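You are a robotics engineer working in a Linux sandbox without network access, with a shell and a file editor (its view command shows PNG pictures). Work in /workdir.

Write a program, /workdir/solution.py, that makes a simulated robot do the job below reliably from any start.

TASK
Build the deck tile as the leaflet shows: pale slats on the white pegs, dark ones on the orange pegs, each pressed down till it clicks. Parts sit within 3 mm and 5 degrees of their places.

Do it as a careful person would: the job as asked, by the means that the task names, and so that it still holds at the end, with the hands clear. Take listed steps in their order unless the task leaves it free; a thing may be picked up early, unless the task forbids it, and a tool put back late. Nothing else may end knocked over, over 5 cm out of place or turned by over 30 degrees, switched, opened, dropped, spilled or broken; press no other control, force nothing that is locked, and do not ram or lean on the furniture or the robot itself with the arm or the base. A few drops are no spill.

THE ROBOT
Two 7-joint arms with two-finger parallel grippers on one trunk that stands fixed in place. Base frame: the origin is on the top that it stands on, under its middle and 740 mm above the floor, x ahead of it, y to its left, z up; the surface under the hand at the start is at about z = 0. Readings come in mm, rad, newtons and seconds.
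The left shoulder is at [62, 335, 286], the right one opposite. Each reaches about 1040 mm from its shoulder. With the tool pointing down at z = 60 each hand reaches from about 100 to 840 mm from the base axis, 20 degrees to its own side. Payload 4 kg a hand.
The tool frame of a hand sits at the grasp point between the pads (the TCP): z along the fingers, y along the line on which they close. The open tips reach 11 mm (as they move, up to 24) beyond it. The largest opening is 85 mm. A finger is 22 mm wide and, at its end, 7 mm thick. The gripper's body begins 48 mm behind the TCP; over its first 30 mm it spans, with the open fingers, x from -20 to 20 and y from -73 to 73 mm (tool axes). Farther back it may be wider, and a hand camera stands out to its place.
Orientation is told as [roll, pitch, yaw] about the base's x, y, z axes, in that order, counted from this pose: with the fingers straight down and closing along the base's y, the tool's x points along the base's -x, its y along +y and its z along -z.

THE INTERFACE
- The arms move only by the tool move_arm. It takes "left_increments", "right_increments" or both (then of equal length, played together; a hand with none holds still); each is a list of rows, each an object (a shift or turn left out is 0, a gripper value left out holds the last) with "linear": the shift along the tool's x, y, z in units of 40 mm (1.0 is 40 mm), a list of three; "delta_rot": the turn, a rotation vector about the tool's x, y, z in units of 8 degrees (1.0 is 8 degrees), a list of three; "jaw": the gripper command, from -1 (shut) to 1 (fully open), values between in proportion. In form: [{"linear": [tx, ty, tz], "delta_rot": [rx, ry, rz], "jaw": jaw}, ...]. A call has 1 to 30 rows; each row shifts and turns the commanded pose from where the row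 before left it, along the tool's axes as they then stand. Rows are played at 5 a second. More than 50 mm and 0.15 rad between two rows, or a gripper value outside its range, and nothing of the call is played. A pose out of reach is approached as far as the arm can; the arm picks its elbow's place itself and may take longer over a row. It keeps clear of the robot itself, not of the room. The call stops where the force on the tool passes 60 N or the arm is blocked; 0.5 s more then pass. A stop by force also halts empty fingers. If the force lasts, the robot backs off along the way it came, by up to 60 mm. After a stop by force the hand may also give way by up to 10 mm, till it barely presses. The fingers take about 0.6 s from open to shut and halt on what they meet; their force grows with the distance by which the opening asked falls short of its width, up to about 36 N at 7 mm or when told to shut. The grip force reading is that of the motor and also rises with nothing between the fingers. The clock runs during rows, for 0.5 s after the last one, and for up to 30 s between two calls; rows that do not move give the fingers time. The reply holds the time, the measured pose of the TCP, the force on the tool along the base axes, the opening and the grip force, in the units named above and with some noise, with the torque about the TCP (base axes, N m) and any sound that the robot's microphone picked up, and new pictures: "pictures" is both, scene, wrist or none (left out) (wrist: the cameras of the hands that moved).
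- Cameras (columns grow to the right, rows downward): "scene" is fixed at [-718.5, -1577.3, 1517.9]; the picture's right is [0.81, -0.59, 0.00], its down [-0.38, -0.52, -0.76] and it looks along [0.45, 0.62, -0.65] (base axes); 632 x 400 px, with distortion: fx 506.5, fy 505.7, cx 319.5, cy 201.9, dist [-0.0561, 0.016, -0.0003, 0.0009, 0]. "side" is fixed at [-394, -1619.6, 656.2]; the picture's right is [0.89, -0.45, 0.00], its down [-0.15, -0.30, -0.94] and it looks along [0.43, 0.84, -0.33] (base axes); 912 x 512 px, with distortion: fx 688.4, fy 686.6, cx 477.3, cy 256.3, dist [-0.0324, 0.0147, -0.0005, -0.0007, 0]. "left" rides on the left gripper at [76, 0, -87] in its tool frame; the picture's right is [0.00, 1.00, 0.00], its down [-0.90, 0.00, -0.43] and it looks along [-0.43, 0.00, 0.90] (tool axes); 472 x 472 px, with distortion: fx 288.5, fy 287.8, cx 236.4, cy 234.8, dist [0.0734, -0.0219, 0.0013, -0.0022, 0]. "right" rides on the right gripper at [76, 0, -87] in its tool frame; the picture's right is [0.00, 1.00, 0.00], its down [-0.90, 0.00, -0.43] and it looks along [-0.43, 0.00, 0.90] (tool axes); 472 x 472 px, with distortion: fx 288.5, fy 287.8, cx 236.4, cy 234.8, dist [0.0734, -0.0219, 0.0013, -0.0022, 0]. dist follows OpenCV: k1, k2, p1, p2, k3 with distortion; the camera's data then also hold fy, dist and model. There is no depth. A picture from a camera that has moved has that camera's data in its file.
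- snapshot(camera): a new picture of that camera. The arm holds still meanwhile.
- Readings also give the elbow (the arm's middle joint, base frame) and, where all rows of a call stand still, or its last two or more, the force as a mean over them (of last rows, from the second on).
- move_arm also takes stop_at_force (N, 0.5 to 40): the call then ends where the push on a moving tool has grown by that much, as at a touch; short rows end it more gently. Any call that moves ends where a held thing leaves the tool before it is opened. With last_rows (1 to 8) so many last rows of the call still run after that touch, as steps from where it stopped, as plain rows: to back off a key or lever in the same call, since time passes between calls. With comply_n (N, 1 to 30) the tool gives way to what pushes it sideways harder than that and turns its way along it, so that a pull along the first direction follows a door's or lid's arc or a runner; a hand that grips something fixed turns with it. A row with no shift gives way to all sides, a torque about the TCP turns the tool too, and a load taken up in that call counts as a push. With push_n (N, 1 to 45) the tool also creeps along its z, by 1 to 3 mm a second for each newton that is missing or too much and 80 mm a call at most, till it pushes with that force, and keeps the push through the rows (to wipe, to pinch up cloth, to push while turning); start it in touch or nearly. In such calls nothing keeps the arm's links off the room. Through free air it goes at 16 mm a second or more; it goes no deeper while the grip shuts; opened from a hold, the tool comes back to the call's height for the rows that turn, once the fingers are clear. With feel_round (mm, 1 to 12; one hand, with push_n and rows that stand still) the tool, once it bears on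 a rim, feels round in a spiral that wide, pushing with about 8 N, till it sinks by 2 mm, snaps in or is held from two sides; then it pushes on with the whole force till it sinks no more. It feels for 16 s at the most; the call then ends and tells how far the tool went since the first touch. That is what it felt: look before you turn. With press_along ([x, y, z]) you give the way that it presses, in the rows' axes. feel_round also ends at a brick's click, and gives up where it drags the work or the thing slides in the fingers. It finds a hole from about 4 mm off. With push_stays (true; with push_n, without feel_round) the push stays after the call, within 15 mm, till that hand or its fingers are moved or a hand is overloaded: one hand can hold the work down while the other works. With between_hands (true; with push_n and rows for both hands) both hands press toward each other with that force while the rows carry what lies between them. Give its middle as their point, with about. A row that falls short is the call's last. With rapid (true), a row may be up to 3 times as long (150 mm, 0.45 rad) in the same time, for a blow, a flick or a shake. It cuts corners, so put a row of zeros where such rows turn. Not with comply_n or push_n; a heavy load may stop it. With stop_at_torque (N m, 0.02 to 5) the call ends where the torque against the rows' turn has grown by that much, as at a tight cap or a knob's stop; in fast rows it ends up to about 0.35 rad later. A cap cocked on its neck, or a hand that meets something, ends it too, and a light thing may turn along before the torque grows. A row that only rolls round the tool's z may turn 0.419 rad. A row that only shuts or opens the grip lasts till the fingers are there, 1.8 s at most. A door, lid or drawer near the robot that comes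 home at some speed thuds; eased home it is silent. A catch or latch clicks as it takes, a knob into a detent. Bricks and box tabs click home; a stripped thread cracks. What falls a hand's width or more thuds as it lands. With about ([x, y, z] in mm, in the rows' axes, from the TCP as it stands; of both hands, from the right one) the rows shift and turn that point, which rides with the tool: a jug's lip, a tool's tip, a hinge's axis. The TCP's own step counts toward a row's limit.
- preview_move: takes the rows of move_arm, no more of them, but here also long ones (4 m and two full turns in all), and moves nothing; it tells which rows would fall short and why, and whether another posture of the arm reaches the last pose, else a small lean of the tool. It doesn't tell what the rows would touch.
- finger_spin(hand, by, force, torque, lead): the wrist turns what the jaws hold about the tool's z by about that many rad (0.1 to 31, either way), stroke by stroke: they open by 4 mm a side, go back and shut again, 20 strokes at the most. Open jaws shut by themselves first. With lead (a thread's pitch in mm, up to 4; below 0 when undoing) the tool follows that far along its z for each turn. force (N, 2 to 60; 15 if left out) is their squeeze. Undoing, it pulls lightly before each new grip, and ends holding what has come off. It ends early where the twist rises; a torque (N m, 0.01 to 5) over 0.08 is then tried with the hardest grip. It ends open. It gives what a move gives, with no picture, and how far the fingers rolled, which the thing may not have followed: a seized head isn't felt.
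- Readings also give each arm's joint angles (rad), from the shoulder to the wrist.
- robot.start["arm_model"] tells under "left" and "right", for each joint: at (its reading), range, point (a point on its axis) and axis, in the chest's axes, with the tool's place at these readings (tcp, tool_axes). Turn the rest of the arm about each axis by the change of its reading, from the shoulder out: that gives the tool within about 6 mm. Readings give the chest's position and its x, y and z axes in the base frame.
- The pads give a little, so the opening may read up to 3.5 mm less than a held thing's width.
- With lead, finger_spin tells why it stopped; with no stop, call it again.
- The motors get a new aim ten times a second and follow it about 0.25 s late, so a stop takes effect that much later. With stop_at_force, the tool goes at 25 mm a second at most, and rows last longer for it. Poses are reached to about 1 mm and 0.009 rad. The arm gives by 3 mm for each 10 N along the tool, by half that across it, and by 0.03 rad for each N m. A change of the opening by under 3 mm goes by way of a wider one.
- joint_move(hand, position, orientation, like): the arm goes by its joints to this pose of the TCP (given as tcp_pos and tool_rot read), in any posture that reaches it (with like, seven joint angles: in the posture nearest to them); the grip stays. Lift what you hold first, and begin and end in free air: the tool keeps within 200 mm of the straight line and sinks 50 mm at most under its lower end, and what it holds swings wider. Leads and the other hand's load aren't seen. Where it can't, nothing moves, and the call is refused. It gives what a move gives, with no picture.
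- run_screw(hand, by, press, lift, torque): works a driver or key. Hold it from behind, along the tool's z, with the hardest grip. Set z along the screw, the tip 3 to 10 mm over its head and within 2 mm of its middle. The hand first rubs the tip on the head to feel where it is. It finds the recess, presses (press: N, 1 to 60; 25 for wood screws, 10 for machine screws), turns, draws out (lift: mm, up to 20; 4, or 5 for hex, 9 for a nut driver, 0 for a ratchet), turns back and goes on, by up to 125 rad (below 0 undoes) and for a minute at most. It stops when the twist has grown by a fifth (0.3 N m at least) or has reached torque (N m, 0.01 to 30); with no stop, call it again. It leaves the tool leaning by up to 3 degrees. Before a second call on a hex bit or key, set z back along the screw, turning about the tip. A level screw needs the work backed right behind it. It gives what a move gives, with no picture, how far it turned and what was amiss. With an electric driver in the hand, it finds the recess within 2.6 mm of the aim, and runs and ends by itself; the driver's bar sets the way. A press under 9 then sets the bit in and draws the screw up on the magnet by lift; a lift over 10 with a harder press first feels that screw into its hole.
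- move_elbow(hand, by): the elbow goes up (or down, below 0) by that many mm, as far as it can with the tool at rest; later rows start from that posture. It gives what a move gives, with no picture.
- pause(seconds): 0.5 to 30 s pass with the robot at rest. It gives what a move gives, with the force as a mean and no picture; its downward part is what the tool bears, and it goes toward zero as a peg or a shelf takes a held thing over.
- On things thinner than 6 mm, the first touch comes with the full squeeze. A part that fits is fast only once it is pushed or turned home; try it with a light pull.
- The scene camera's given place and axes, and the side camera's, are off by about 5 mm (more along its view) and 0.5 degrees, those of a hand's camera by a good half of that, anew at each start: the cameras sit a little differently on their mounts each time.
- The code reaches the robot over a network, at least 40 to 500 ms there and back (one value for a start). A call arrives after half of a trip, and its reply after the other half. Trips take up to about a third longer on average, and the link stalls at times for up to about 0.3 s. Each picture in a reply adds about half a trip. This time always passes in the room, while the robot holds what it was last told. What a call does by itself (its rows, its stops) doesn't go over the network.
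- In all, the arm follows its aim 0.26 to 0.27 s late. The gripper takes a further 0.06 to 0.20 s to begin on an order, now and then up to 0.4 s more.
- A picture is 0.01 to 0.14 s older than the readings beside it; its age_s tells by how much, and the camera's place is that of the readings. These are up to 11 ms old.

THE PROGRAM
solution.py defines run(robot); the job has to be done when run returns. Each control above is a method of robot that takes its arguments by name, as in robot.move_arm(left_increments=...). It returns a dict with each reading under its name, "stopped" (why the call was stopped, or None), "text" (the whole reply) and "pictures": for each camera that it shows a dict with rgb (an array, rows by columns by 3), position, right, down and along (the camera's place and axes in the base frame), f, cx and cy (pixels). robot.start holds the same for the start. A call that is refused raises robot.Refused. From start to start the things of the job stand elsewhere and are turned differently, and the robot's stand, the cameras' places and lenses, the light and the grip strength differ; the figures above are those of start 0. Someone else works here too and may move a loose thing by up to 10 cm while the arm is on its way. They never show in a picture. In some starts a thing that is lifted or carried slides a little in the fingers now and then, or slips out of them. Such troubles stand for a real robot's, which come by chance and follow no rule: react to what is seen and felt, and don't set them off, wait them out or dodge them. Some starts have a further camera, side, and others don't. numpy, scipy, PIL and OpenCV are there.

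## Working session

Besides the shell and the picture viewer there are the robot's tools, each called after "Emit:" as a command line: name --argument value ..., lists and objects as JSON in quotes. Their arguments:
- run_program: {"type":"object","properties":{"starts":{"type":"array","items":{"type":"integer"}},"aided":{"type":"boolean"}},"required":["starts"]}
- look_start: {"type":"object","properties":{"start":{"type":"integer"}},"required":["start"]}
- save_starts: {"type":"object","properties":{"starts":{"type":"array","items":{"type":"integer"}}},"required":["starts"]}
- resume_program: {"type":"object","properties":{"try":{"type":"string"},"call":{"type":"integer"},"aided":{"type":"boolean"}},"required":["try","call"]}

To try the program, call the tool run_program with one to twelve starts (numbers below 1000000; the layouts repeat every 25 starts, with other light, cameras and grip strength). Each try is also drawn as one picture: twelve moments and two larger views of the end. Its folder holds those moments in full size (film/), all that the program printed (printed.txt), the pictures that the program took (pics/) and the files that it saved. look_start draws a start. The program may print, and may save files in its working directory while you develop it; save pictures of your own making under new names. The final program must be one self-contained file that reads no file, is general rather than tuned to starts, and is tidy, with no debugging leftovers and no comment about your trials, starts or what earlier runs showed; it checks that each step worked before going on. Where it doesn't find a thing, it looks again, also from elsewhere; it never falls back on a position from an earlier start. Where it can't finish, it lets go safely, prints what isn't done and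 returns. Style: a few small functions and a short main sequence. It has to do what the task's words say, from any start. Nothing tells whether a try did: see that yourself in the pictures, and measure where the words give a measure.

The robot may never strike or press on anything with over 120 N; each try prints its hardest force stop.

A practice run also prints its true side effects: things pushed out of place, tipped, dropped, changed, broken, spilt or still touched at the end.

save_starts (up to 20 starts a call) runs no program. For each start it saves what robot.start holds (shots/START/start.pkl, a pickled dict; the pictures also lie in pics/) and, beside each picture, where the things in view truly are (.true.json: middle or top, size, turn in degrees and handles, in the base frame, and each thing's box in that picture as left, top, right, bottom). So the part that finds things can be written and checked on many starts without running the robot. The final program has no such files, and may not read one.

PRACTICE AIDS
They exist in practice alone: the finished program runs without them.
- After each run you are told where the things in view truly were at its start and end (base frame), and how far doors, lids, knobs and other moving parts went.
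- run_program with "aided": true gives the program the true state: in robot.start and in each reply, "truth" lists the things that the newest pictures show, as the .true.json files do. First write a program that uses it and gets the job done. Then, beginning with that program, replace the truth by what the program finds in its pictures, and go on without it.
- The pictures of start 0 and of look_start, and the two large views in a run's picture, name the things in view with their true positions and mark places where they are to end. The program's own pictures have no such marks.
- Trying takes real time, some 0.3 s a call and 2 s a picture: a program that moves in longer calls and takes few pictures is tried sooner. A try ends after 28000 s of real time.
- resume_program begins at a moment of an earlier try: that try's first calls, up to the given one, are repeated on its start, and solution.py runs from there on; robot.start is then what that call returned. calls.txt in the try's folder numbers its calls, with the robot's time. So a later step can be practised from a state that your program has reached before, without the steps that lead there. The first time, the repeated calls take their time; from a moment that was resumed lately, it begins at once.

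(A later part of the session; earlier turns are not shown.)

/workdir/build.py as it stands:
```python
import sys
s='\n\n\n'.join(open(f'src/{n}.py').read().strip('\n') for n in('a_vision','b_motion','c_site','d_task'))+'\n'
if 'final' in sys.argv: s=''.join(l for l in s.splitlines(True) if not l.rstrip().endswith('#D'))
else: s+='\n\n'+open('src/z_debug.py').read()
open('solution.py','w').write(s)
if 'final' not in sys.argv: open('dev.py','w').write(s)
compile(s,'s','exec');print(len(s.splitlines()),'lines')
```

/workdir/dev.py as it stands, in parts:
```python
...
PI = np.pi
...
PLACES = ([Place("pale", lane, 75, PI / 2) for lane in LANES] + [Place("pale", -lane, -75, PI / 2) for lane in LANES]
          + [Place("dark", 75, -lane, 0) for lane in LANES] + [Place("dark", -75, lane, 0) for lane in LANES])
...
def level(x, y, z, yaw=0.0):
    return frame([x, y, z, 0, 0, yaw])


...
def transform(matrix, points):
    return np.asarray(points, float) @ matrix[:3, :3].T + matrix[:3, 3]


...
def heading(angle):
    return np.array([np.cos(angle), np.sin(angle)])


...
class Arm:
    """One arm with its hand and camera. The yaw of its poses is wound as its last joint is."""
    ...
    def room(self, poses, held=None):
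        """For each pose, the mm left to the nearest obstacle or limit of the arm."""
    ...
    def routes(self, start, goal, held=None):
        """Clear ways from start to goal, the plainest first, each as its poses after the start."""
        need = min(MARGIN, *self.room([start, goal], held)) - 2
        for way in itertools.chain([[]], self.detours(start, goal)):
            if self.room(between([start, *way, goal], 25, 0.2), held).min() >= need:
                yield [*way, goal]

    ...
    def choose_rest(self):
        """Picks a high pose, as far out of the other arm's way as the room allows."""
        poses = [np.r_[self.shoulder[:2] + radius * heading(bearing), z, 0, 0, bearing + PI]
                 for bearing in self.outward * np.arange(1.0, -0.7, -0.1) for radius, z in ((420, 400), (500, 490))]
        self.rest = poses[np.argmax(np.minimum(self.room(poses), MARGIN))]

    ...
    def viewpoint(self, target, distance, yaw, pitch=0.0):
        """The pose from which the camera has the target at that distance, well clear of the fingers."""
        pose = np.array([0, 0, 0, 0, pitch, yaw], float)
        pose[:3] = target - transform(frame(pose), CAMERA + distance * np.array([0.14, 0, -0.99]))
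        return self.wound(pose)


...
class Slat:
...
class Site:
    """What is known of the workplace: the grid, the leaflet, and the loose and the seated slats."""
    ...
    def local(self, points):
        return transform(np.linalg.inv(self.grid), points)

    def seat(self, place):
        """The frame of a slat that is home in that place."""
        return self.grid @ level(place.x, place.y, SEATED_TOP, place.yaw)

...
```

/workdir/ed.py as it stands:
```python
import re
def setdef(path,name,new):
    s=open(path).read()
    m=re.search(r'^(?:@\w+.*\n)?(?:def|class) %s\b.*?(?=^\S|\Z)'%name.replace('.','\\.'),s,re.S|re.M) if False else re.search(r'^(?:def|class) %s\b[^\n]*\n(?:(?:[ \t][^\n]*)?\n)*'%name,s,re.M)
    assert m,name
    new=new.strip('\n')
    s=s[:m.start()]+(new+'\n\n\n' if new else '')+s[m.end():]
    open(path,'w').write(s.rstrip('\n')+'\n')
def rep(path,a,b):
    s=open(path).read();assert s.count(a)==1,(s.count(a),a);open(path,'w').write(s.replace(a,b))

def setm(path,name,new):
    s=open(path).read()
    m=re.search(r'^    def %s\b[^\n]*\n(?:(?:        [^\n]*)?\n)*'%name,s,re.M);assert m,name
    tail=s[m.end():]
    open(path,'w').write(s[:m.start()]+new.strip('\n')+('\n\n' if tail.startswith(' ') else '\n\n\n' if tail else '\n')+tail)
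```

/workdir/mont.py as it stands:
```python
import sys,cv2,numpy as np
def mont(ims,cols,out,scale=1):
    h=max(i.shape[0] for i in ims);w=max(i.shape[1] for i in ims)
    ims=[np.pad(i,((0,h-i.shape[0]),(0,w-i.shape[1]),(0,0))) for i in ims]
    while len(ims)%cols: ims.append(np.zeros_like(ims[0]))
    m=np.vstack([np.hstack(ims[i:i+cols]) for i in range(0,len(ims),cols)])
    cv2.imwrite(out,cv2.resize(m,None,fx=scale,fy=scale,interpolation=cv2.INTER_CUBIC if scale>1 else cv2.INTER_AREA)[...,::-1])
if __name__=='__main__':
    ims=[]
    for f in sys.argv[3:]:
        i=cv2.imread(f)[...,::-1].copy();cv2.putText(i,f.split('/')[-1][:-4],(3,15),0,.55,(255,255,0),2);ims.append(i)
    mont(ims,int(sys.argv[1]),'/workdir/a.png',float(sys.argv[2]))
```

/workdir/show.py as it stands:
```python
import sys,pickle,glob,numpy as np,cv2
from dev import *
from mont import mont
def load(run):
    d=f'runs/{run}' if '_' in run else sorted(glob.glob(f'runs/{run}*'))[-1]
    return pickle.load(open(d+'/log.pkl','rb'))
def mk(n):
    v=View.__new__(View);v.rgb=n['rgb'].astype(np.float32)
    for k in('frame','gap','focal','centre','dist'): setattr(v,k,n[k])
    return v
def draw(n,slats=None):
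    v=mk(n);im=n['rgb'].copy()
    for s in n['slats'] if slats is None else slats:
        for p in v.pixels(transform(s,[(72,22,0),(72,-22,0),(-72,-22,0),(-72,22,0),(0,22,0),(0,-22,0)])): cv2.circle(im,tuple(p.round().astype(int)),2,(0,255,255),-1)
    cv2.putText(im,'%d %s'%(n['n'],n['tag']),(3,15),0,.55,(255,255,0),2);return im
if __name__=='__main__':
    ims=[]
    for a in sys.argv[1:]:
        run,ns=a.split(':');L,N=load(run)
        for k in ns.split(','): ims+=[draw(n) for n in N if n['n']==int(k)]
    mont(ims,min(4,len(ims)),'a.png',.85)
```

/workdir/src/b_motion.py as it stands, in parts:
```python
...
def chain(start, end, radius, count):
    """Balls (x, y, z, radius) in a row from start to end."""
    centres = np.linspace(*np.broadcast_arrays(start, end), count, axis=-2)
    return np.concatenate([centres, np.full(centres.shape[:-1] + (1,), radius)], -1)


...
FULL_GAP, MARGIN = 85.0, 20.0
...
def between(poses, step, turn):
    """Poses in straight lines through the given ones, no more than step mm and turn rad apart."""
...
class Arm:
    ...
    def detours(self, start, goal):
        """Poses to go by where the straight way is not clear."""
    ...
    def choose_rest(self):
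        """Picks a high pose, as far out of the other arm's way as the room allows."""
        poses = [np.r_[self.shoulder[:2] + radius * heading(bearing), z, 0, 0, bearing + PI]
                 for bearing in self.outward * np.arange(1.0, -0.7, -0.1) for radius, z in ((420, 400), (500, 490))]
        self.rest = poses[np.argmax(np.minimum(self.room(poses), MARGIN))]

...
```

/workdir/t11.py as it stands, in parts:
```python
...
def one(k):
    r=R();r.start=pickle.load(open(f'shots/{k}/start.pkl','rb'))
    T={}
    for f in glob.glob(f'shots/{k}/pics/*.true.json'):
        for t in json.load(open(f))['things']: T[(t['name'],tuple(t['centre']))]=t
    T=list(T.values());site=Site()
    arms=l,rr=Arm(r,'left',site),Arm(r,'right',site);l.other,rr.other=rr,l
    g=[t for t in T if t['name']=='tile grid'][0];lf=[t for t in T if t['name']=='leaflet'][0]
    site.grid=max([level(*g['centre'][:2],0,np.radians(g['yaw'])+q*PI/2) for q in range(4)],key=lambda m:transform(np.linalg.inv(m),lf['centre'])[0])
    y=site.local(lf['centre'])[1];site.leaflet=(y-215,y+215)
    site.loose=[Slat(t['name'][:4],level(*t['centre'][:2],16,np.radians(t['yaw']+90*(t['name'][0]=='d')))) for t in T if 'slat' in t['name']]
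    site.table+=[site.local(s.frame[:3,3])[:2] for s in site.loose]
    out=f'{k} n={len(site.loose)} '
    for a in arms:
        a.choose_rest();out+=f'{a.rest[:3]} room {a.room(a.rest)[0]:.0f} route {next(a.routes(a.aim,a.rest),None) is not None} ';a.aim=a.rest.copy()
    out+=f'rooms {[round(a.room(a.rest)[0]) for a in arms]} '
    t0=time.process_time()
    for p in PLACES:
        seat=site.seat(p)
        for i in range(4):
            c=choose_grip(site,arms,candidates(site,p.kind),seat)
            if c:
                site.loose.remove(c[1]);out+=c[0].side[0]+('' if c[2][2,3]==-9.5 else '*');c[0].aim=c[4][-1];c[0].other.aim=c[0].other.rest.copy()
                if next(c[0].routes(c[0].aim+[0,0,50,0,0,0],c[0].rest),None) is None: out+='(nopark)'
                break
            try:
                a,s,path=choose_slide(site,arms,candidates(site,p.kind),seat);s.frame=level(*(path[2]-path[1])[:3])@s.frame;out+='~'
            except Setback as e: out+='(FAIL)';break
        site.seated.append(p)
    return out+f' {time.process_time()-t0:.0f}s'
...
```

```bash
cd /workdir && sed -i 's/np.arange(1.0, -0.7, -0.1) for radius/np.arange(0.7, -0.7, -0.1) for radius/' src/b_motion.py && python3 build.py && sed -i "s/out+='(nopark)'/out+=f'(nopark {c[0].aim} {c[0].aim[5]:.2f} {c[0].room(c[0].aim+[0,0,50,0,0,0])})'/" t11.py && OMP_NUM_THREADS=1 OPENBLAS_NUM_THREADS=1 python3 t11.py 0 25
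```

```text
1137 lines
0 n=12 [381. 600. 400.] room 66 route True [ 381. -601.  400.] room 66 route True rooms [66, 66] llllr~rrrrl~r~r 2s
1 n=12 [381. 600. 400.] room 66 route True [ 381. -601.  400.] room 66 route True rooms [66, 66] lllrr~llllrrr 2s
2 n=12 [381. 601. 400.] room 66 route True [ 381. -600.  400.] room 66 route True rooms [66, 66] lllll~llllrrr 2s
3 n=12 [381. 601. 400.] room 66 route True [ 381. -600.  400.] room 66 route True rooms [66, 66] lllllrrrrrr~r 2s
4 n=12 [381. 601. 400.] room 66 route True [ 381. -600.  400.] room 66 route True rooms [66, 66] lllllrrrrrr~r 2s
5 n=12 [381. 601. 400.] room 66 route True [ 381. -601.  400.] room 66 route True rooms [66, 66] lllllllllr~rl 2s
6 n=12 [381. 601. 400.] room 66 route True [ 381. -601.  400.] room 66 route True rooms [66, 66] lllr~r~lllrrr~r 2s
7 n=12 [381. 600. 400.] room 66 route True [ 381. -601.  400.] room 66 route True rooms [66, 66] llllrl*llllrr 2s
8 n=12 [461. 206. 400.] room 21 route True [ 381. -601.  400.] room 66 route True rooms [21, 66] lllrrrrlr~r~l~r 2s
9 n=12 [381. 600. 400.] room 66 route True [ 381. -601.  400.] room 66 route True rooms [66, 66] llllrrrrrrrl 2s
10 n=12 [381. 601. 400.] room 66 route True [ 381. -601.  400.] room 66 route True rooms [66, 66] lllll~llllrrr 2s
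11 n=12 [381. 601. 400.] room 66 route True [ 381. -600.  400.] room 66 route True rooms [66, 66] lllrr~llllrrr 2s
12 n=12 [381. 601. 400.] room 66 route True [ 381. -600.  400.] room 66 route True rooms [66, 66] llll~lrrrrrr~r 2s
13 n=12 [381. 601. 400.] room 66 route True [ 381. -601.  400.] room 66 route True rooms [66, 66] lllllrrrrlr~l 2s
14 n=12 [381. 601. 400.] room 66 route True [ 381. -600.  400.] room 66 route True rooms [66, 66] lllll~llllrrl 2s
15 n=12 [381. 600. 400.] room 66 route True [ 381. -601.  400.] room 66 route True rooms [66, 66] lllll~llllrrl 2s
16 n=12 [381. 601. 400.] room 66 route True [ 381. -601.  400.] room 66 route True rooms [66, 66] lllllrrrrrl~r 2s
17 n=12 [381. 601. 400.] room 66 route True [ 381. -600.  400.] room 66 route True rooms [66, 66] llllrrrrrrl~l 2s
18 n=12 [381. 601. 400.] room 66 route True [ 381. -601.  400.] room 66 route True rooms [66, 66] lllr~l~lllllrl 2s
19 n=12 [381. 601. 400.] room 66 route True [ 381. -600.  400.] room 66 route True rooms [66, 66] lllll~rrrrrr~r 2s
20 n=12 [381. 600. 400.] room 66 route True [ 381. -601.  400.] room 66 route True rooms [66, 66] lllllllllrr~l 2s
21 n=12 [381. 601. 400.] room 66 route True [ 381. -600.  400.] room 66 route True rooms [66, 66] lllllrrrrlr~l 2s
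22 n=12 [381. 601. 400.] room 66 route True [ 381. -601.  400.] room 66 route True rooms [66, 66] lllrr~llllrrr 2s
23 n=12 [381. 601. 400.] room 66 route True [ 381. -600.  400.] room 66 route True rooms [66, 66] llll~l~llllrrr 3s
24 n=12 [381. 601. 400.] room 66 route True [ 381. -601.  400.] room 66 route True rooms [66, 66] lllll~rrrrr~r~r 2s
```

```bash
cd /workdir && cat > t12.py <<'E'
from show import *
import json,time,os
from multiprocessing import Pool
np.set_printoptions(suppress=True,linewidth=200,precision=1)
class R: pass
def setup(k):
    r=R();r.start=pickle.load(open(f'shots/{k}/start.pkl','rb'))
    T={}
    for f in glob.glob(f'shots/{k}/pics/*.true.json'):
        for t in json.load(open(f))['things']: T[(t['name'],tuple(t['centre']))]=t
    T=list(T.values());site=Site()
    arms=l,rr=Arm(r,'left',site),Arm(r,'right',site);l.other,rr.other=rr,l
    g=[t for t in T if t['name']=='tile grid'][0];lf=[t for t in T if t['name']=='leaflet'][0]
    site.grid=max([level(*g['centre'][:2],0,np.radians(g['yaw'])+q*PI/2) for q in range(4)],key=lambda m:transform(np.linalg.inv(m),lf['centre'])[0])
    y=site.local(lf['centre'])[1];site.leaflet=(y-215,y+215)
    site.loose=[Slat(t['name'][:4],level(*t['centre'][:2],16,np.radians(t['yaw']+90*(t['name'][0]=='d')))) for t in T if 'slat' in t['name']]
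    for a in arms: a.choose_rest()
    return site,arms
def one(k):
    site,arms=setup(k);rng=np.random.default_rng(k);out=f'{k} '
    for a in arms:
        P=[]
        while len(P)<60:
            f=[s.frame for s in site.loose]+[site.seat(p) for p in PLACES];t=f[rng.integers(len(f))][:3,3]
            p=a.viewpoint(t,rng.choice([160,210,300,380]),rng.uniform(0,2*PI),rng.choice([0,0,0,0,.3,-.3,.6]))
            if a.room(p)[0]>8: P.append(p)
        t0=time.process_time()
        bad=[p for p in P if next(a.routes(p,a.rest),None) is None]
        bad2=[p for p,q in zip(P[:30],P[30:]) if next(a.routes(p,q),None) is None]
        out+=f'{a.side} park {len(bad)}/60 pair {len(bad2)}/30 {time.process_time()-t0:.0f}s {bad[:2]} '
    return out
if __name__=='__main__':
  with Pool(2) as p:
    for o in p.imap(one,eval(sys.argv[1])): print(o)
E
OMP_NUM_THREADS=1 OPENBLAS_NUM_THREADS=1 python3 t12.py "range(25)"
```

```text
0 left park 0/60 pair 0/30 1s [] right park 0/60 pair 0/30 1s [] 
1 left park 0/60 pair 1/30 1s [] right park 0/60 pair 0/30 1s [] 
2 left park 0/60 pair 0/30 1s [] right park 0/60 pair 0/30 1s [] 
3 left park 0/60 pair 0/30 1s [] right park 0/60 pair 0/30 1s [] 
4 left park 0/60 pair 0/30 1s [] right park 0/60 pair 0/30 1s [] 
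5 left park 0/60 pair 0/30 1s [] right park 0/60 pair 0/30 1s [] 
6 left park 0/60 pair 0/30 1s [] right park 0/60 pair 0/30 1s [] 
7 left park 0/60 pair 0/30 1s [] right park 0/60 pair 0/30 1s [] 
8 left park 0/60 pair 0/30 0s [] right park 1/60 pair 0/30 1s [array([366.9, 206.9,  96.4,   0. ,   0. ,   2.5])] 
9 left park 0/60 pair 0/30 1s [] right park 0/60 pair 0/30 1s [] 
10 left park 0/60 pair 0/30 1s [] right park 1/60 pair 0/30 2s [array([  41.3, -110.6,  117.7,    0. ,    0.3,    3.3])] 
11 left park 1/60 pair 0/30 1s [array([128.8, 444.8, 145.3,   0. ,  -0.3,   4.3])] right park 0/60 pair 0/30 1s [] 
12 left park 2/60 pair 0/30 1s [array([287.9, -81.7, 250.8,   0. ,   0.6,   1.8]), array([283.5,  36.4, 179.1,   0. ,   0.6,   1.5])] right park 0/60 pair 0/30 1s [] 
13 left park 0/60 pair 0/30 1s [] right park 0/60 pair 0/30 1s [] 
14 left park 0/60 pair 0/30 1s [] right park 0/60 pair 0/30 1s [] 
15 left park 0/60 pair 0/30 1s [] right park 1/60 pair 0/30 1s [array([230.5,  27.9, 179.1,   0. ,   0.6,   4. ])] 
16 left park 0/60 pair 0/30 1s [] right park 1/60 pair 0/30 1s [array([246.4, -22.1, 170.1,   0. ,   0.6,   5. ])] 
17 left park 0/60 pair 0/30 1s [] right park 0/60 pair 0/30 1s [] 
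18 left park 1/60 pair 0/30 1s [array([288.5,  21.6, 170.1,   0. ,   0.6,   2.1])] right park 0/60 pair 0/30 1s [] 
19 left park 0/60 pair 0/30 1s [] right park 0/60 pair 0/30 1s [] 
20 left park 0/60 pair 0/30 1s [] right park 0/60 pair 0/30 1s [] 
21 left park 0/60 pair 0/30 1s [] right park 0/60 pair 0/30 1s [] 
22 left park 0/60 pair 0/30 1s [] right park 0/60 pair 0/30 1s [] 
23 left park 0/60 pair 0/30 1s [] right park 0/60 pair 0/30 1s [] 
24 left park 0/60 pair 0/30 1s [] right park 0/60 pair 0/30 1s [] 
```

```bash
cd /workdir && python3 - <<'E'
from ed import *
setm('src/b_motion.py','routes','''
    def routes(self, start, goal, held=None):
        """Clear ways from start to goal, the plainest first, each as its poses after the start."""
        need = min(MARGIN, *self.room([start, goal], held)) - 2
        asides = [start + np.r_[70 * heading(way), 0, 0, 0, 0] for way in np.arange(8) * PI / 4]
        for lead in ([start], [start, asides[np.argmax(self.room(asides, held))]]):
            for way in itertools.chain([[]], self.detours(lead[-1], goal)):
                if self.room(between([*lead, *way, goal], 25, 0.2), held).min() >= need:
                    yield [*lead[1:], *way, goal]
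''')
E
python3 build.py; OMP_NUM_THREADS=1 OPENBLAS_NUM_THREADS=1 python3 t12.py "(1,8,10,11,12,15,16,18)"
```

```text
1139 lines
1 left park 0/60 pair 0/30 2s [] right park 0/60 pair 0/30 1s [] 
8 left park 0/60 pair 0/30 0s [] right park 0/60 pair 0/30 2s [] 
10 left park 0/60 pair 0/30 1s [] right park 1/60 pair 0/30 2s [array([  41.3, -110.6,  117.7,    0. ,    0.3,    3.3])] 
11 left park 0/60 pair 0/30 1s [] right park 0/60 pair 0/30 1s [] 
12 left park 0/60 pair 0/30 2s [] right park 0/60 pair 0/30 1s [] 
15 left park 0/60 pair 0/30 1s [] right park 0/60 pair 0/30 2s [] 
16 left park 0/60 pair 0/30 1s [] right park 0/60 pair 0/30 2s [] 
18 left park 0/60 pair 0/30 2s [] right park 0/60 pair 0/30 1s [] 
```

Emit:
run_program --starts '[14,15,17,18,19,20,21,22,23,24,5,7]' --aided true

```text
start 14: the program ran to its end; ended at 604 s after 282 calls; force stops 0; side effects: none; picture: runs/011_start14/film.png
truly, at the start (base frame, mm): pale tile slat middle [221.0, 449.0, 8.0], turned 12.0 degrees; pale tile slat middle [277.0, 554.0, 8.0], turned -6.0 degrees; pale tile slat middle [164.0, 684.0, 8.0], turned 65.0 degrees; pale tile slat middle [435.0, 440.0, 8.0], turned -6.0 degrees; pale tile slat middle [560.0, 565.0, 8.0], turned 90.0 degrees; pale tile slat middle [446.0, 565.0, 8.0], turned 112.0 degrees; dark tile slat middle [196.0, -28.0, 8.0], turned -104.0 degrees; dark tile slat middle [350.0, -116.0, 8.0], turned -83.0 degrees; dark tile slat middle [169.0, -215.0, 8.0], turned -130.0 degrees; dark tile slat middle [480.0, -33.0, 8.0], turned 96.0 degrees; dark tile slat middle [528.0, -181.0, 8.0], turned -17.0 degrees; dark tile slat middle [344.0, -282.0, 8.0], turned 16.0 degrees; tile grid middle [350.0, 215.0,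 9.0], turned -90.0 degrees; leaflet middle [644.0, 249.0, 133.0], turned -90.0 degrees
truly, at the end (base frame, mm): pale tile slat middle [225.0, 141.0, 17.0], turned 90.0 degrees; pale tile slat middle [275.0, 141.0, 17.0], turned -90.0 degrees; pale tile slat middle [325.0, 141.0, 17.0], turned 90.0 degrees; pale tile slat middle [425.0, 291.0, 17.0], turned -90.0 degrees; pale tile slat middle [375.0, 291.0, 17.0], turned 90.0 degrees; pale tile slat middle [475.0, 291.0, 17.0], turned 90.0 degrees; dark tile slat middle [425.0, 91.0, 17.0], turned -90.0 degrees; dark tile slat middle [275.0, 291.0, 17.0], turned -90.0 degrees; dark tile slat middle [425.0, 191.0, 17.0], turned -90.0 degrees; dark tile slat middle [425.0, 141.0, 17.0], turned 90.0 degrees; dark tile slat middle [275.0, 341.0, 17.0], turned -90.0 degrees; dark tile slat middle [275.0, 241.0, 17.0], turned 90.0 degrees; long side slat middle [378.0, -775.0, 31.0], turned -90.0 degrees; long side slat middle [326.0, -775.0, 31.0], turned -90.0 degrees; long side slat middle [274.0, -775.0, 31.0], turned -90.0 degrees; handle bar middle [460.0, -775.0, 9.0], turned -89.0 degrees

start 15: the program ran to its end; ended at 693 s after 353 calls; force stops 0; side effects: none; picture: runs/011_start15/film.png
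truly, at the start (base frame, mm): pale tile slat middle [154.0, 445.0, 8.0], turned -15.0 degrees; pale tile slat middle [248.0, 524.0, 8.0], turned -2.0 degrees; pale tile slat middle [248.0, 646.0, 8.0], turned 38.0 degrees; pale tile slat middle [351.0, 441.0, 8.0], turned -18.0 degrees; pale tile slat middle [436.0, 547.0, 8.0], turned 9.0 degrees; pale tile slat middle [416.0, 702.0, 8.0], turned 160.0 degrees; dark tile slat middle [136.0, -60.0, 8.0], turned -103.0 degrees; dark tile slat middle [353.0, -141.0, 8.0], turned -115.0 degrees; dark tile slat middle [111.0, -193.0, 8.0], turned 92.0 degrees; dark tile slat middle [428.0, -4.0, 8.0], turned 79.0 degrees; dark tile slat middle [433.0, -285.0, 8.0], turned 117.0 degrees; dark tile slat middle [561.0, -156.0, 8.0], turned -100.0 degrees; tile grid middle [350.0, 215.0, 9.0], turned -90.0 degrees; leaflet middle [640.0, 237.0, 133.0], turned -91.0 degrees
truly, at the end (base frame, mm): pale tile slat middle [224.0, 141.0, 17.0], turned -90.0 degrees; pale tile slat middle [374.0, 291.0, 17.0], turned -90.0 degrees; pale tile slat middle [324.0, 141.0, 17.0], turned 90.0 degrees; pale tile slat middle [424.0, 291.0, 17.0], turned -90.0 degrees; pale tile slat middle [474.0, 291.0, 17.0], turned 90.0 degrees; pale tile slat middle [274.0, 141.0, 17.0], turned 90.0 degrees; dark tile slat middle [274.0, 291.0, 17.0], turned -90.0 degrees; dark tile slat middle [274.0, 341.0, 17.0], turned -90.0 degrees; dark tile slat middle [424.0, 191.0, 17.0], turned 90.0 degrees; dark tile slat middle [424.0, 141.0, 17.0], turned 90.0 degrees; dark tile slat middle [274.0, 241.0, 17.0], turned 90.0 degrees; dark tile slat middle [424.0, 91.0, 17.0], turned -90.0 degrees; long side slat middle [378.0, -775.0, 31.0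], turned -90.0 degrees; long side slat middle [326.0, -775.0, 31.0], turned -90.0 degrees; long side slat middle [274.0, -775.0, 31.0], turned -90.0 degrees; handle bar middle [460.0, -775.0, 9.0], turned -89.0 degrees

start 17: the program ran to its end; ended at 511 s after 302 calls; force stops 0; side effects: none; picture: runs/011_start17/film.png
truly, at the start (base frame, mm): pale tile slat middle [294.0, 146.0, 8.0], turned 13.0 degrees; pale tile slat middle [227.0, 244.0, 8.0], turned -19.0 degrees; pale tile slat middle [243.0, 345.0, 8.0], turned -178.0 degrees; pale tile slat middle [495.0, 166.0, 8.0], turned -5.0 degrees; pale tile slat middle [450.0, 232.0, 8.0], turned 1.0 degrees; pale tile slat middle [458.0, 378.0, 8.0], turned -129.0 degrees; dark tile slat middle [248.0, -310.0, 8.0], turned -95.0 degrees; dark tile slat middle [174.0, -430.0, 8.0], turned 65.0 degrees; dark tile slat middle [200.0, -563.0, 8.0], turned 89.0 degrees; dark tile slat middle [424.0, -308.0, 8.0], turned -79.0 degrees; dark tile slat middle [518.0, -394.0, 8.0], turned -87.0 degrees; dark tile slat middle [478.0, -554.0, 8.0], turned 28.0 degrees; leaflet middle [636.0, -85.0, 133.0], turned -90.0 degrees; tile grid middle [350.0, -85.0, 9.0], turned -90.0 degrees
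truly, at the end (base frame, mm): pale tile slat middle [424.0, -9.0, 17.0], turned 90.0 degrees; pale tile slat middle [324.0, -160.0, 17.0], turned -90.0 degrees; pale tile slat middle [274.0, -160.0, 17.0], turned -90.0 degrees; pale tile slat middle [474.0, -9.0, 17.0], turned -90.0 degrees; pale tile slat middle [374.0, -10.0, 17.0], turned 90.0 degrees; pale tile slat middle [224.0, -160.0, 17.0], turned 90.0 degrees; dark tile slat middle [274.0, -10.0, 17.0], turned -90.0 degrees; dark tile slat middle [274.0, -60.0, 17.0], turned 90.0 degrees; dark tile slat middle [274.0, 40.0, 17.0], turned 90.0 degrees; dark tile slat middle [424.0, -159.0, 17.0], turned -90.0 degrees; dark tile slat middle [424.0, -209.0, 17.0], turned -90.0 degrees; dark tile slat middle [424.0, -109.0, 17.0], turned 90.0 degrees

start 18: the program ran to its end; ended at 528 s after 293 calls; force stops 0; side effects: none; picture: runs/011_start18/film.png
truly, at the start (base frame, mm): pale tile slat middle [269.0, 350.0, 8.0], turned -6.0 degrees; pale tile slat middle [251.0, 422.0, 8.0], turned -2.0 degrees; pale tile slat middle [138.0, 528.0, 8.0], turned -91.0 degrees; pale tile slat middle [453.0, 368.0, 8.0], turned -2.0 degrees; pale tile slat middle [459.0, 449.0, 8.0], turned 7.0 degrees; pale tile slat middle [410.0, 565.0, 8.0], turned 8.0 degrees; dark tile slat middle [193.0, -120.0, 8.0], turned -99.0 degrees; dark tile slat middle [174.0, -198.0, 8.0], turned -84.0 degrees; dark tile slat middle [217.0, -352.0, 8.0], turned 155.0 degrees; dark tile slat middle [359.0, -107.0, 8.0], turned -92.0 degrees; dark tile slat middle [432.0, -182.0, 8.0], turned 84.0 degrees; dark tile slat middle [408.0, -388.0, 8.0], turned -36.0 degrees; tile grid middle [350.0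, 115.0, 9.0], turned -90.0 degrees; leaflet middle [639.0, 102.0, 133.0], turned -87.0 degrees
truly, at the end (base frame, mm): pale tile slat middle [274.0, 41.0, 17.0], turned -90.0 degrees; pale tile slat middle [324.0, 41.0, 17.0], turned -90.0 degrees; pale tile slat middle [224.0, 41.0, 17.0], turned -90.0 degrees; pale tile slat middle [424.0, 191.0, 17.0], turned -90.0 degrees; pale tile slat middle [474.0, 191.0, 17.0], turned 90.0 degrees; pale tile slat middle [374.0, 191.0, 17.0], turned 90.0 degrees; dark tile slat middle [424.0, 91.0, 17.0], turned -90.0 degrees; dark tile slat middle [274.0, 191.0, 17.0], turned -90.0 degrees; dark tile slat middle [274.0, 241.0, 17.0], turned 90.0 degrees; dark tile slat middle [424.0, 41.0, 17.0], turned -90.0 degrees; dark tile slat middle [424.0, -9.0, 17.0], turned 90.0 degrees; dark tile slat middle [274.0, 141.0, 17.0], turned 90.0 degrees

start 19: the program ran to its end; ended at 551 s after 316 calls; force stops 0; side effects: none; picture: runs/011_start19/film.png
truly, at the start (base frame, mm): pale tile slat middle [89.0, 236.0, 8.0], turned -179.0 degrees; pale tile slat middle [256.0, 45.0, 8.0], turned -5.0 degrees; pale tile slat middle [332.0, 345.0, 8.0], turned 7.0 degrees; pale tile slat middle [442.0, 67.0, 8.0], turned 2.0 degrees; pale tile slat middle [497.0, 142.0, 8.0], turned 4.0 degrees; pale tile slat middle [361.0, 230.0, 8.0], turned 11.0 degrees; dark tile slat middle [235.0, -441.0, 8.0], turned 86.0 degrees; dark tile slat middle [304.0, -581.0, 8.0], turned 8.0 degrees; dark tile slat middle [136.0, -605.0, 8.0], turned -158.0 degrees; dark tile slat middle [459.0, -407.0, 8.0], turned -80.0 degrees; dark tile slat middle [424.0, -482.0, 8.0], turned -91.0 degrees; dark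 tile slat middle [440.0, -575.0, 8.0], turned -90.0 degrees; tile grid middle [350.0, -185.0, 9.0], turned -90.0 degrees; leaflet middle [647.0, -167.0, 133.0], turned -91.0 degrees
truly, at the end (base frame, mm): pale tile slat middle [374.0, -110.0, 17.0], turned 90.0 degrees; pale tile slat middle [474.0, -110.0, 17.0], turned -90.0 degrees; pale tile slat middle [324.0, -261.0, 17.0], turned -90.0 degrees; pale tile slat middle [424.0, -110.0, 17.0], turned 90.0 degrees; pale tile slat middle [274.0, -261.0, 17.0], turned -90.0 degrees; pale tile slat middle [224.0, -261.0, 17.0], turned -90.0 degrees; dark tile slat middle [274.0, -161.0, 17.0], turned 90.0 degrees; dark tile slat middle [274.0, -111.0, 17.0], turned 90.0 degrees; dark tile slat middle [274.0, -61.0, 17.0], turned -90.0 degrees; dark tile slat middle [424.0, -260.0, 17.0], turned -90.0 degrees; dark tile slat middle [424.0, -310.0, 17.0], turned -90.0 degrees; dark tile slat middle [424.0, -210.0, 17.0], turned -89.0 degrees

start 20: the program ran to its end; ended at 525 s after 310 calls; force stops 0; side effects: none; picture: runs/011_start20/film.png
truly, at the start (base frame, mm): pale tile slat middle [275.0, 449.0, 8.0], turned -8.0 degrees; pale tile slat middle [283.0, 531.0, 8.0], turned 0.0 degrees; pale tile slat middle [131.0, 611.0, 8.0], turned -121.0 degrees; pale tile slat middle [444.0, 460.0, 8.0], turned 1.0 degrees; pale tile slat middle [472.0, 539.0, 8.0], turned 7.0 degrees; pale tile slat middle [350.0, 691.0, 8.0], turned -149.0 degrees; dark tile slat middle [247.0, -9.0, 8.0], turned -90.0 degrees; dark tile slat middle [255.0, -87.0, 8.0], turned -82.0 degrees; dark tile slat middle [94.0, -160.0, 8.0], turned 171.0 degrees; dark tile slat middle [431.0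, -14.0, 8.0], turned -106.0 degrees; dark tile slat middle [525.0, -112.0, 8.0], turned -79.0 degrees; dark tile slat middle [485.0, -237.0, 8.0], turned 63.0 degrees; tile grid middle [350.0, 215.0, 9.0], turned -90.0 degrees; leaflet middle [635.0, 201.0, 133.0], turned -90.0 degrees
truly, at the end (base frame, mm): pale tile slat middle [225.0, 141.0, 17.0], turned -90.0 degrees; pale tile slat middle [424.0, 291.0, 17.0], turned -90.0 degrees; pale tile slat middle [325.0, 141.0, 17.0], turned -90.0 degrees; pale tile slat middle [474.0, 291.0, 17.0], turned -90.0 degrees; pale tile slat middle [374.0, 291.0, 17.0], turned 90.0 degrees; pale tile slat middle [275.0, 141.0, 17.0], turned -90.0 degrees; dark tile slat middle [425.0, 91.0, 17.0], turned -90.0 degrees; dark tile slat middle [424.0, 191.0, 17.0], turned -90.0 degrees; dark tile slat middle [274.0, 341.0, 17.0], turned 90.0 degrees; dark tile slat middle [425.0, 141.0, 17.0], turned -90.0 degrees; dark tile slat middle [274.0, 291.0, 17.0], turned -90.0 degrees; dark tile slat middle [274.0, 241.0, 17.0], turned 90.0 degrees; long side slat middle [378.0, -775.0, 31.0], turned -90.0 degrees; long side slat middle [326.0, -775.0, 31.0], turned -90.0 degrees; long side slat middle [274.0, -775.0, 31.0], turned -90.0 degrees; handle bar middle [460.0, -775.0, 9.0], turned -89.0 degrees

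start 21: the program ran to its end; ended at 484 s after 306 calls; force stops 0; side effects: none; picture: runs/011_start21/film.png
truly, at the start (base frame, mm): pale tile slat middle [241.0, 149.0, 8.0], turned -9.0 degrees; pale tile slat middle [156.0, 239.0, 8.0], turned 170.0 degrees; pale tile slat middle [288.0, 345.0, 8.0], turned -174.0 degrees; pale tile slat middle [431.0, 149.0, 8.0], turned 15.0 degrees; pale tile slat middle [403.0, 246.0, 8.0], turned -1.0 degrees; pale tile slat middle [535.0, 320.0, 8.0], turned 76.0 degrees; dark tile slat middle [234.0, -317.0, 8.0], turned 76.0 degrees; dark tile slat middle [188.0, -398.0, 8.0], turned -89.0 degrees; dark tile slat middle [193.0, -517.0, 8.0], turned -134.0 degrees; dark tile slat middle [414.0, -310.0, 8.0], turned -102.0 degrees; dark tile slat middle [374.0, -450.0, 8.0], turned 3.0 degrees; dark tile slat middle [506.0, -459.0, 8.0], turned 12.0 degrees; leaflet middle [636.0, -85.0, 133.0], turned -90.0 degrees; tile grid middle [350.0, -85.0, 9.0], turned -90.0 degrees
truly, at the end (base frame, mm): pale tile slat middle [475.0, -10.0, 17.0], turned -90.0 degrees; pale tile slat middle [156.0, 239.0, 8.0], turned 170.0 degrees; pale tile slat middle [276.0, -160.0, 17.0], turned 90.0 degrees; pale tile slat middle [425.0, -10.0, 17.0], turned 90.0 degrees; pale tile slat middle [375.0, -10.0, 17.0], turned 91.0 degrees; pale tile slat middle [535.0, 320.0, 8.0], turned 76.0 degrees; dark tile slat middle [234.0, -317.0, 8.0], turned 76.0 degrees; dark tile slat middle [188.0, -398.0, 8.0], turned -89.0 degrees; dark tile slat middle [193.0, -517.0, 8.0], turned -134.0 degrees; dark tile slat middle [414.0, -310.0, 8.0], turned -102.0 degrees; dark tile slat middle [374.0, -450.0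, 8.0], turned 3.0 degrees; dark tile slat middle [506.0, -459.0, 8.0], turned 12.0 degrees

start 22: the program ran to its end; ended at 598 s after 296 calls; force stops 0; side effects: none; picture: runs/011_start22/film.png
truly, at the start (base frame, mm): pale tile slat middle [151.0, 247.0, 8.0], turned -4.0 degrees; pale tile slat middle [208.0, 317.0, 8.0], turned 5.0 degrees; pale tile slat middle [249.0, 452.0, 8.0], turned -77.0 degrees; pale tile slat middle [440.0, 247.0, 8.0], turned -7.0 degrees; pale tile slat middle [439.0, 339.0, 8.0], turned 15.0 degrees; pale tile slat middle [438.0, 464.0, 8.0], turned 174.0 degrees; dark tile slat middle [151.0, -203.0, 8.0], turned -107.0 degrees; dark tile slat middle [266.0, -291.0, 8.0], turned -85.0 degrees; dark tile slat middle [341.0, -427.0, 8.0], turned 86.0 degrees; dark tile slat middle [409.0, -202.0, 8.0], turned -88.0 degrees; dark tile slat middle [531.0, -289.0, 8.0], turned -78.0 degrees; dark tile slat middle [566.0, -460.0, 8.0], turned -165.0 degrees; leaflet middle [638.0, 39.0, 133.0], turned -88.0 degrees; tile grid middle [350.0, 15.0, 9.0], turned -90.0 degrees
truly, at the end (base frame, mm): pale tile slat middle [274.0, -60.0, 17.0], turned -90.0 degrees; pale tile slat middle [374.0, 90.0, 17.0], turned 90.0 degrees; pale tile slat middle [224.0, -60.0, 17.0], turned -90.0 degrees; pale tile slat middle [424.0, 90.0, 17.0], turned -90.0 degrees; pale tile slat middle [474.0, 90.0, 17.0], turned 90.0 degrees; pale tile slat middle [324.0, -60.0, 17.0], turned 90.0 degrees; dark tile slat middle [274.0, 90.0, 17.0], turned -90.0 degrees; dark tile slat middle [424.0, -110.0, 17.0], turned -90.0 degrees; dark tile slat middle [274.0, 140.0, 17.0], turned 90.0 degrees; dark tile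 slat middle [424.0, -60.0, 17.0], turned -90.0 degrees; dark tile slat middle [424.0, -10.0, 17.0], turned -90.0 degrees; dark tile slat middle [274.0, 40.0, 17.0], turned -90.0 degrees

start 23: the program ran to its end; ended at 520 s after 311 calls; force stops 0; side effects: none; picture: runs/011_start23/film.png
truly, at the start (base frame, mm): pale tile slat middle [210.0, 415.0, 8.0], turned 1.0 degrees; pale tile slat middle [173.0, 502.0, 8.0], turned -156.0 degrees; pale tile slat middle [145.0, 657.0, 8.0], turned 119.0 degrees; pale tile slat middle [504.0, 641.0, 8.0], turned -92.0 degrees; pale tile slat middle [416.0, 504.0, 8.0], turned 6.0 degrees; pale tile slat middle [335.0, 698.0, 8.0], turned 67.0 degrees; dark tile slat middle [222.0, -18.0, 8.0], turned -95.0 degrees; dark tile slat middle [246.0, -124.0, 8.0], turned -96.0 degrees; dark tile slat middle [304.0, -289.0, 8.0], turned -178.0 degrees; dark tile slat middle [439.0, -17.0, 8.0], turned -98.0 degrees; dark tile slat middle [458.0, -92.0, 8.0], turned -93.0 degrees; dark tile slat middle [488.0, -223.0, 8.0], turned -31.0 degrees; tile grid middle [350.0, 215.0, 9.0], turned -90.0 degrees; leaflet middle [636.0, 215.0, 133.0], turned -90.0 degrees
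truly, at the end (base frame, mm): pale tile slat middle [224.0, 140.0, 17.0], turned 90.0 degrees; pale tile slat middle [274.0, 140.0, 17.0], turned -90.0 degrees; pale tile slat middle [324.0, 140.0, 17.0], turned 90.0 degrees; pale tile slat middle [474.0, 289.0, 17.0], turned -90.0 degrees; pale tile slat middle [424.0, 290.0, 17.0], turned 90.0 degrees; pale tile slat middle [374.0, 290.0, 17.0], turned 90.0 degrees; dark tile slat middle [424.0, 190.0, 17.0], turned -90.0 degrees; dark tile slat middle [274.0, 290.0, 17.0], turned -90.0 degrees; dark tile slat middle [274.0, 340.0, 17.0], turned -90.0 degrees; dark tile slat middle [424.0, 140.0, 17.0], turned -90.0 degrees; dark tile slat middle [424.0, 90.0, 17.0], turned -90.0 degrees; dark tile slat middle [274.0, 240.0, 17.0], turned -90.0 degrees; long side slat middle [378.0, -775.0, 31.0], turned -90.0 degrees; long side slat middle [326.0, -775.0, 31.0], turned -90.0 degrees; long side slat middle [274.0, -775.0, 31.0], turned -90.0 degrees; handle bar middle [460.0, -775.0, 9.0], turned -89.0 degrees

start 24: the program ran to its end; ended at 627 s after 382 calls; force stops 0; side effects: tile slat is still touched; picture: runs/011_start24/film.png
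truly, at the start (base frame, mm): pale tile slat middle [144.0, 52.0, 8.0], turned 168.0 degrees; pale tile slat middle [354.0, 58.0, 8.0], turned 161.0 degrees; pale tile slat middle [52.0, 210.0, 8.0], turned 178.0 degrees; pale tile slat middle [481.0, 90.0, 8.0], turned -96.0 degrees; pale tile slat middle [382.0, 324.0, 8.0], turned -146.0 degrees; pale tile slat middle [621.0, 167.0, 8.0], turned -106.0 degrees; dark tile slat middle [229.0, -406.0, 8.0], turned -89.0 degrees; dark tile slat middle [152.0, -472.0, 8.0], turned -85.0 degrees; dark tile slat middle [264.0, -648.0, 8.0], turned -93.0 degrees; dark tile slat middle [416.0, -413.0, 8.0], turned -73.0 degrees; dark tile slat middle [445.0, -514.0, 8.0], turned -89.0 degrees; dark tile slat middle [525.0, -676.0, 8.0], turned 108.0 degrees; tile grid middle [350.0, -185.0, 9.0], turned -90.0 degrees; leaflet middle [639.0, -213.0, 133.0], turned -88.0 degrees
truly, at the end (base frame, mm): pale tile slat middle [375.0, -111.0, 17.0], turned -90.0 degrees; pale tile slat middle [475.0, -111.0, 17.0], turned 90.0 degrees; pale tile slat middle [225.0, -261.0, 17.0], turned 90.0 degrees; pale tile slat middle [425.0, -111.0, 17.0], turned -90.0 degrees; pale tile slat middle [325.0, -261.0, 17.0], turned -90.0 degrees; pale tile slat middle [275.0, -261.0, 17.0], turned -90.0 degrees; dark tile slat middle [275.0, -111.0, 17.0], turned -90.0 degrees; dark tile slat middle [150.0, -587.0, 58.0], turned -72.0 degrees; dark tile slat middle [275.0, -61.0, 17.0], turned -90.0 degrees; dark tile slat middle [425.0, -261.0, 17.0], turned -90.0 degrees; dark tile slat middle [425.0, -311.0, 17.0], turned -90.0 degrees; dark tile slat middle [425.0, -211.0, 17.0], turned 90.0 degrees

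start 5: the program ran to its end; ended at 600 s after 312 calls; force stops 0; side effects: none; picture: runs/011_start5/film.png
truly, at the start (base frame, mm): pale tile slat middle [396.0, 717.0, 8.0], turned 52.0 degrees; pale tile slat middle [320.0, 541.0, 8.0], turned 6.0 degrees; pale tile slat middle [143.0, 677.0, 8.0], turned 137.0 degrees; pale tile slat middle [339.0, 430.0, 8.0], turned -174.0 degrees; pale tile slat middle [537.0, 482.0, 8.0], turned 3.0 degrees; pale tile slat middle [497.0, 593.0, 8.0], turned 10.0 degrees; dark tile slat middle [137.0, 35.0, 8.0], turned -2.0 degrees; dark tile slat middle [117.0, -171.0, 8.0], turned -54.0 degrees; dark tile slat middle [246.0, -284.0, 8.0], turned -81.0 degrees; dark tile slat middle [308.0, -14.0, 8.0], turned -79.0 degrees; dark tile slat middle [504.0, -105.0, 8.0], turned -66.0 degrees; dark tile slat middle [491.0, -247.0, 8.0], turned -36.0 degrees; leaflet middle [639.0, 184.0, 133.0], turned -92.0 degrees; tile grid middle [350.0, 215.0, 9.0], turned -90.0 degrees
truly, at the end (base frame, mm): pale tile slat middle [274.0, 140.0, 17.0], turned 90.0 degrees; pale tile slat middle [375.0, 290.0, 17.0], turned 90.0 degrees; pale tile slat middle [324.0, 140.0, 17.0], turned 90.0 degrees; pale tile slat middle [425.0, 290.0, 17.0], turned -90.0 degrees; pale tile slat middle [224.0, 140.0, 17.0], turned -90.0 degrees; pale tile slat middle [475.0, 290.0, 17.0], turned 90.0 degrees; dark tile slat middle [275.0, 290.0, 17.0], turned -90.0 degrees; dark tile slat middle [425.0, 190.0, 17.0], turned -90.0 degrees; dark tile slat middle [275.0, 340.0, 17.0], turned -90.0 degrees; dark tile slat middle [424.0, 140.0, 17.0], turned -90.0 degrees; dark tile slat middle [424.0, 90.0, 17.0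], turned -90.0 degrees; dark tile slat middle [275.0, 240.0, 17.0], turned -90.0 degrees; long side slat middle [378.0, -775.0, 31.0], turned -90.0 degrees; long side slat middle [326.0, -775.0, 31.0], turned -90.0 degrees; long side slat middle [274.0, -775.0, 31.0], turned -90.0 degrees; handle bar middle [460.0, -775.0, 9.0], turned -89.0 degrees

start 7: the program ran to its end; ended at 533 s after 306 calls; force stops 0; side effects: none; picture: runs/011_start7/film.png
truly, at the start (base frame, mm): pale tile slat middle [242.0, 342.0, 8.0], turned 6.0 degrees; pale tile slat middle [237.0, 465.0, 8.0], turned 8.0 degrees; pale tile slat middle [179.0, 573.0, 8.0], turned 177.0 degrees; pale tile slat middle [440.0, 337.0, 8.0], turned -5.0 degrees; pale tile slat middle [388.0, 624.0, 8.0], turned -141.0 degrees; pale tile slat middle [478.0, 469.0, 8.0], turned 168.0 degrees; dark tile slat middle [270.0, -129.0, 8.0], turned -82.0 degrees; dark tile slat middle [57.0, -186.0, 8.0], turned -72.0 degrees; dark tile slat middle [286.0, -351.0, 8.0], turned 119.0 degrees; dark tile slat middle [437.0, -100.0, 8.0], turned -87.0 degrees; dark tile slat middle [505.0, -191.0, 8.0], turned -92.0 degrees; dark tile slat middle [577.0, -296.0, 8.0], turned -52.0 degrees; tile grid middle [350.0, 115.0, 9.0], turned -90.0 degrees; leaflet middle [631.0, 100.0, 133.0], turned -89.0 degrees
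truly, at the end (base frame, mm): pale tile slat middle [274.0, 41.0, 17.0], turned 90.0 degrees; pale tile slat middle [324.0, 41.0, 17.0], turned 90.0 degrees; pale tile slat middle [224.0, 41.0, 17.0], turned 90.0 degrees; pale tile slat middle [425.0, 191.0, 17.0], turned -90.0 degrees; pale tile slat middle [375.0, 191.0, 17.0], turned -90.0 degrees; pale tile slat middle [475.0, 191.0, 17.0], turned 90.0 degrees; dark tile slat middle [424.0, 41.0, 17.0], turned -90.0 degrees; dark tile slat middle [275.0, 191.0, 17.0], turned -90.0 degrees; dark tile slat middle [275.0, 241.0, 17.0], turned 90.0 degrees; dark tile slat middle [424.0, -9.0, 17.0], turned -90.0 degrees; dark tile slat middle [424.0, 91.0, 17.0], turned -90.0 degrees; dark tile slat middle [275.0, 141.0, 17.0], turned -90.0 degrees
```

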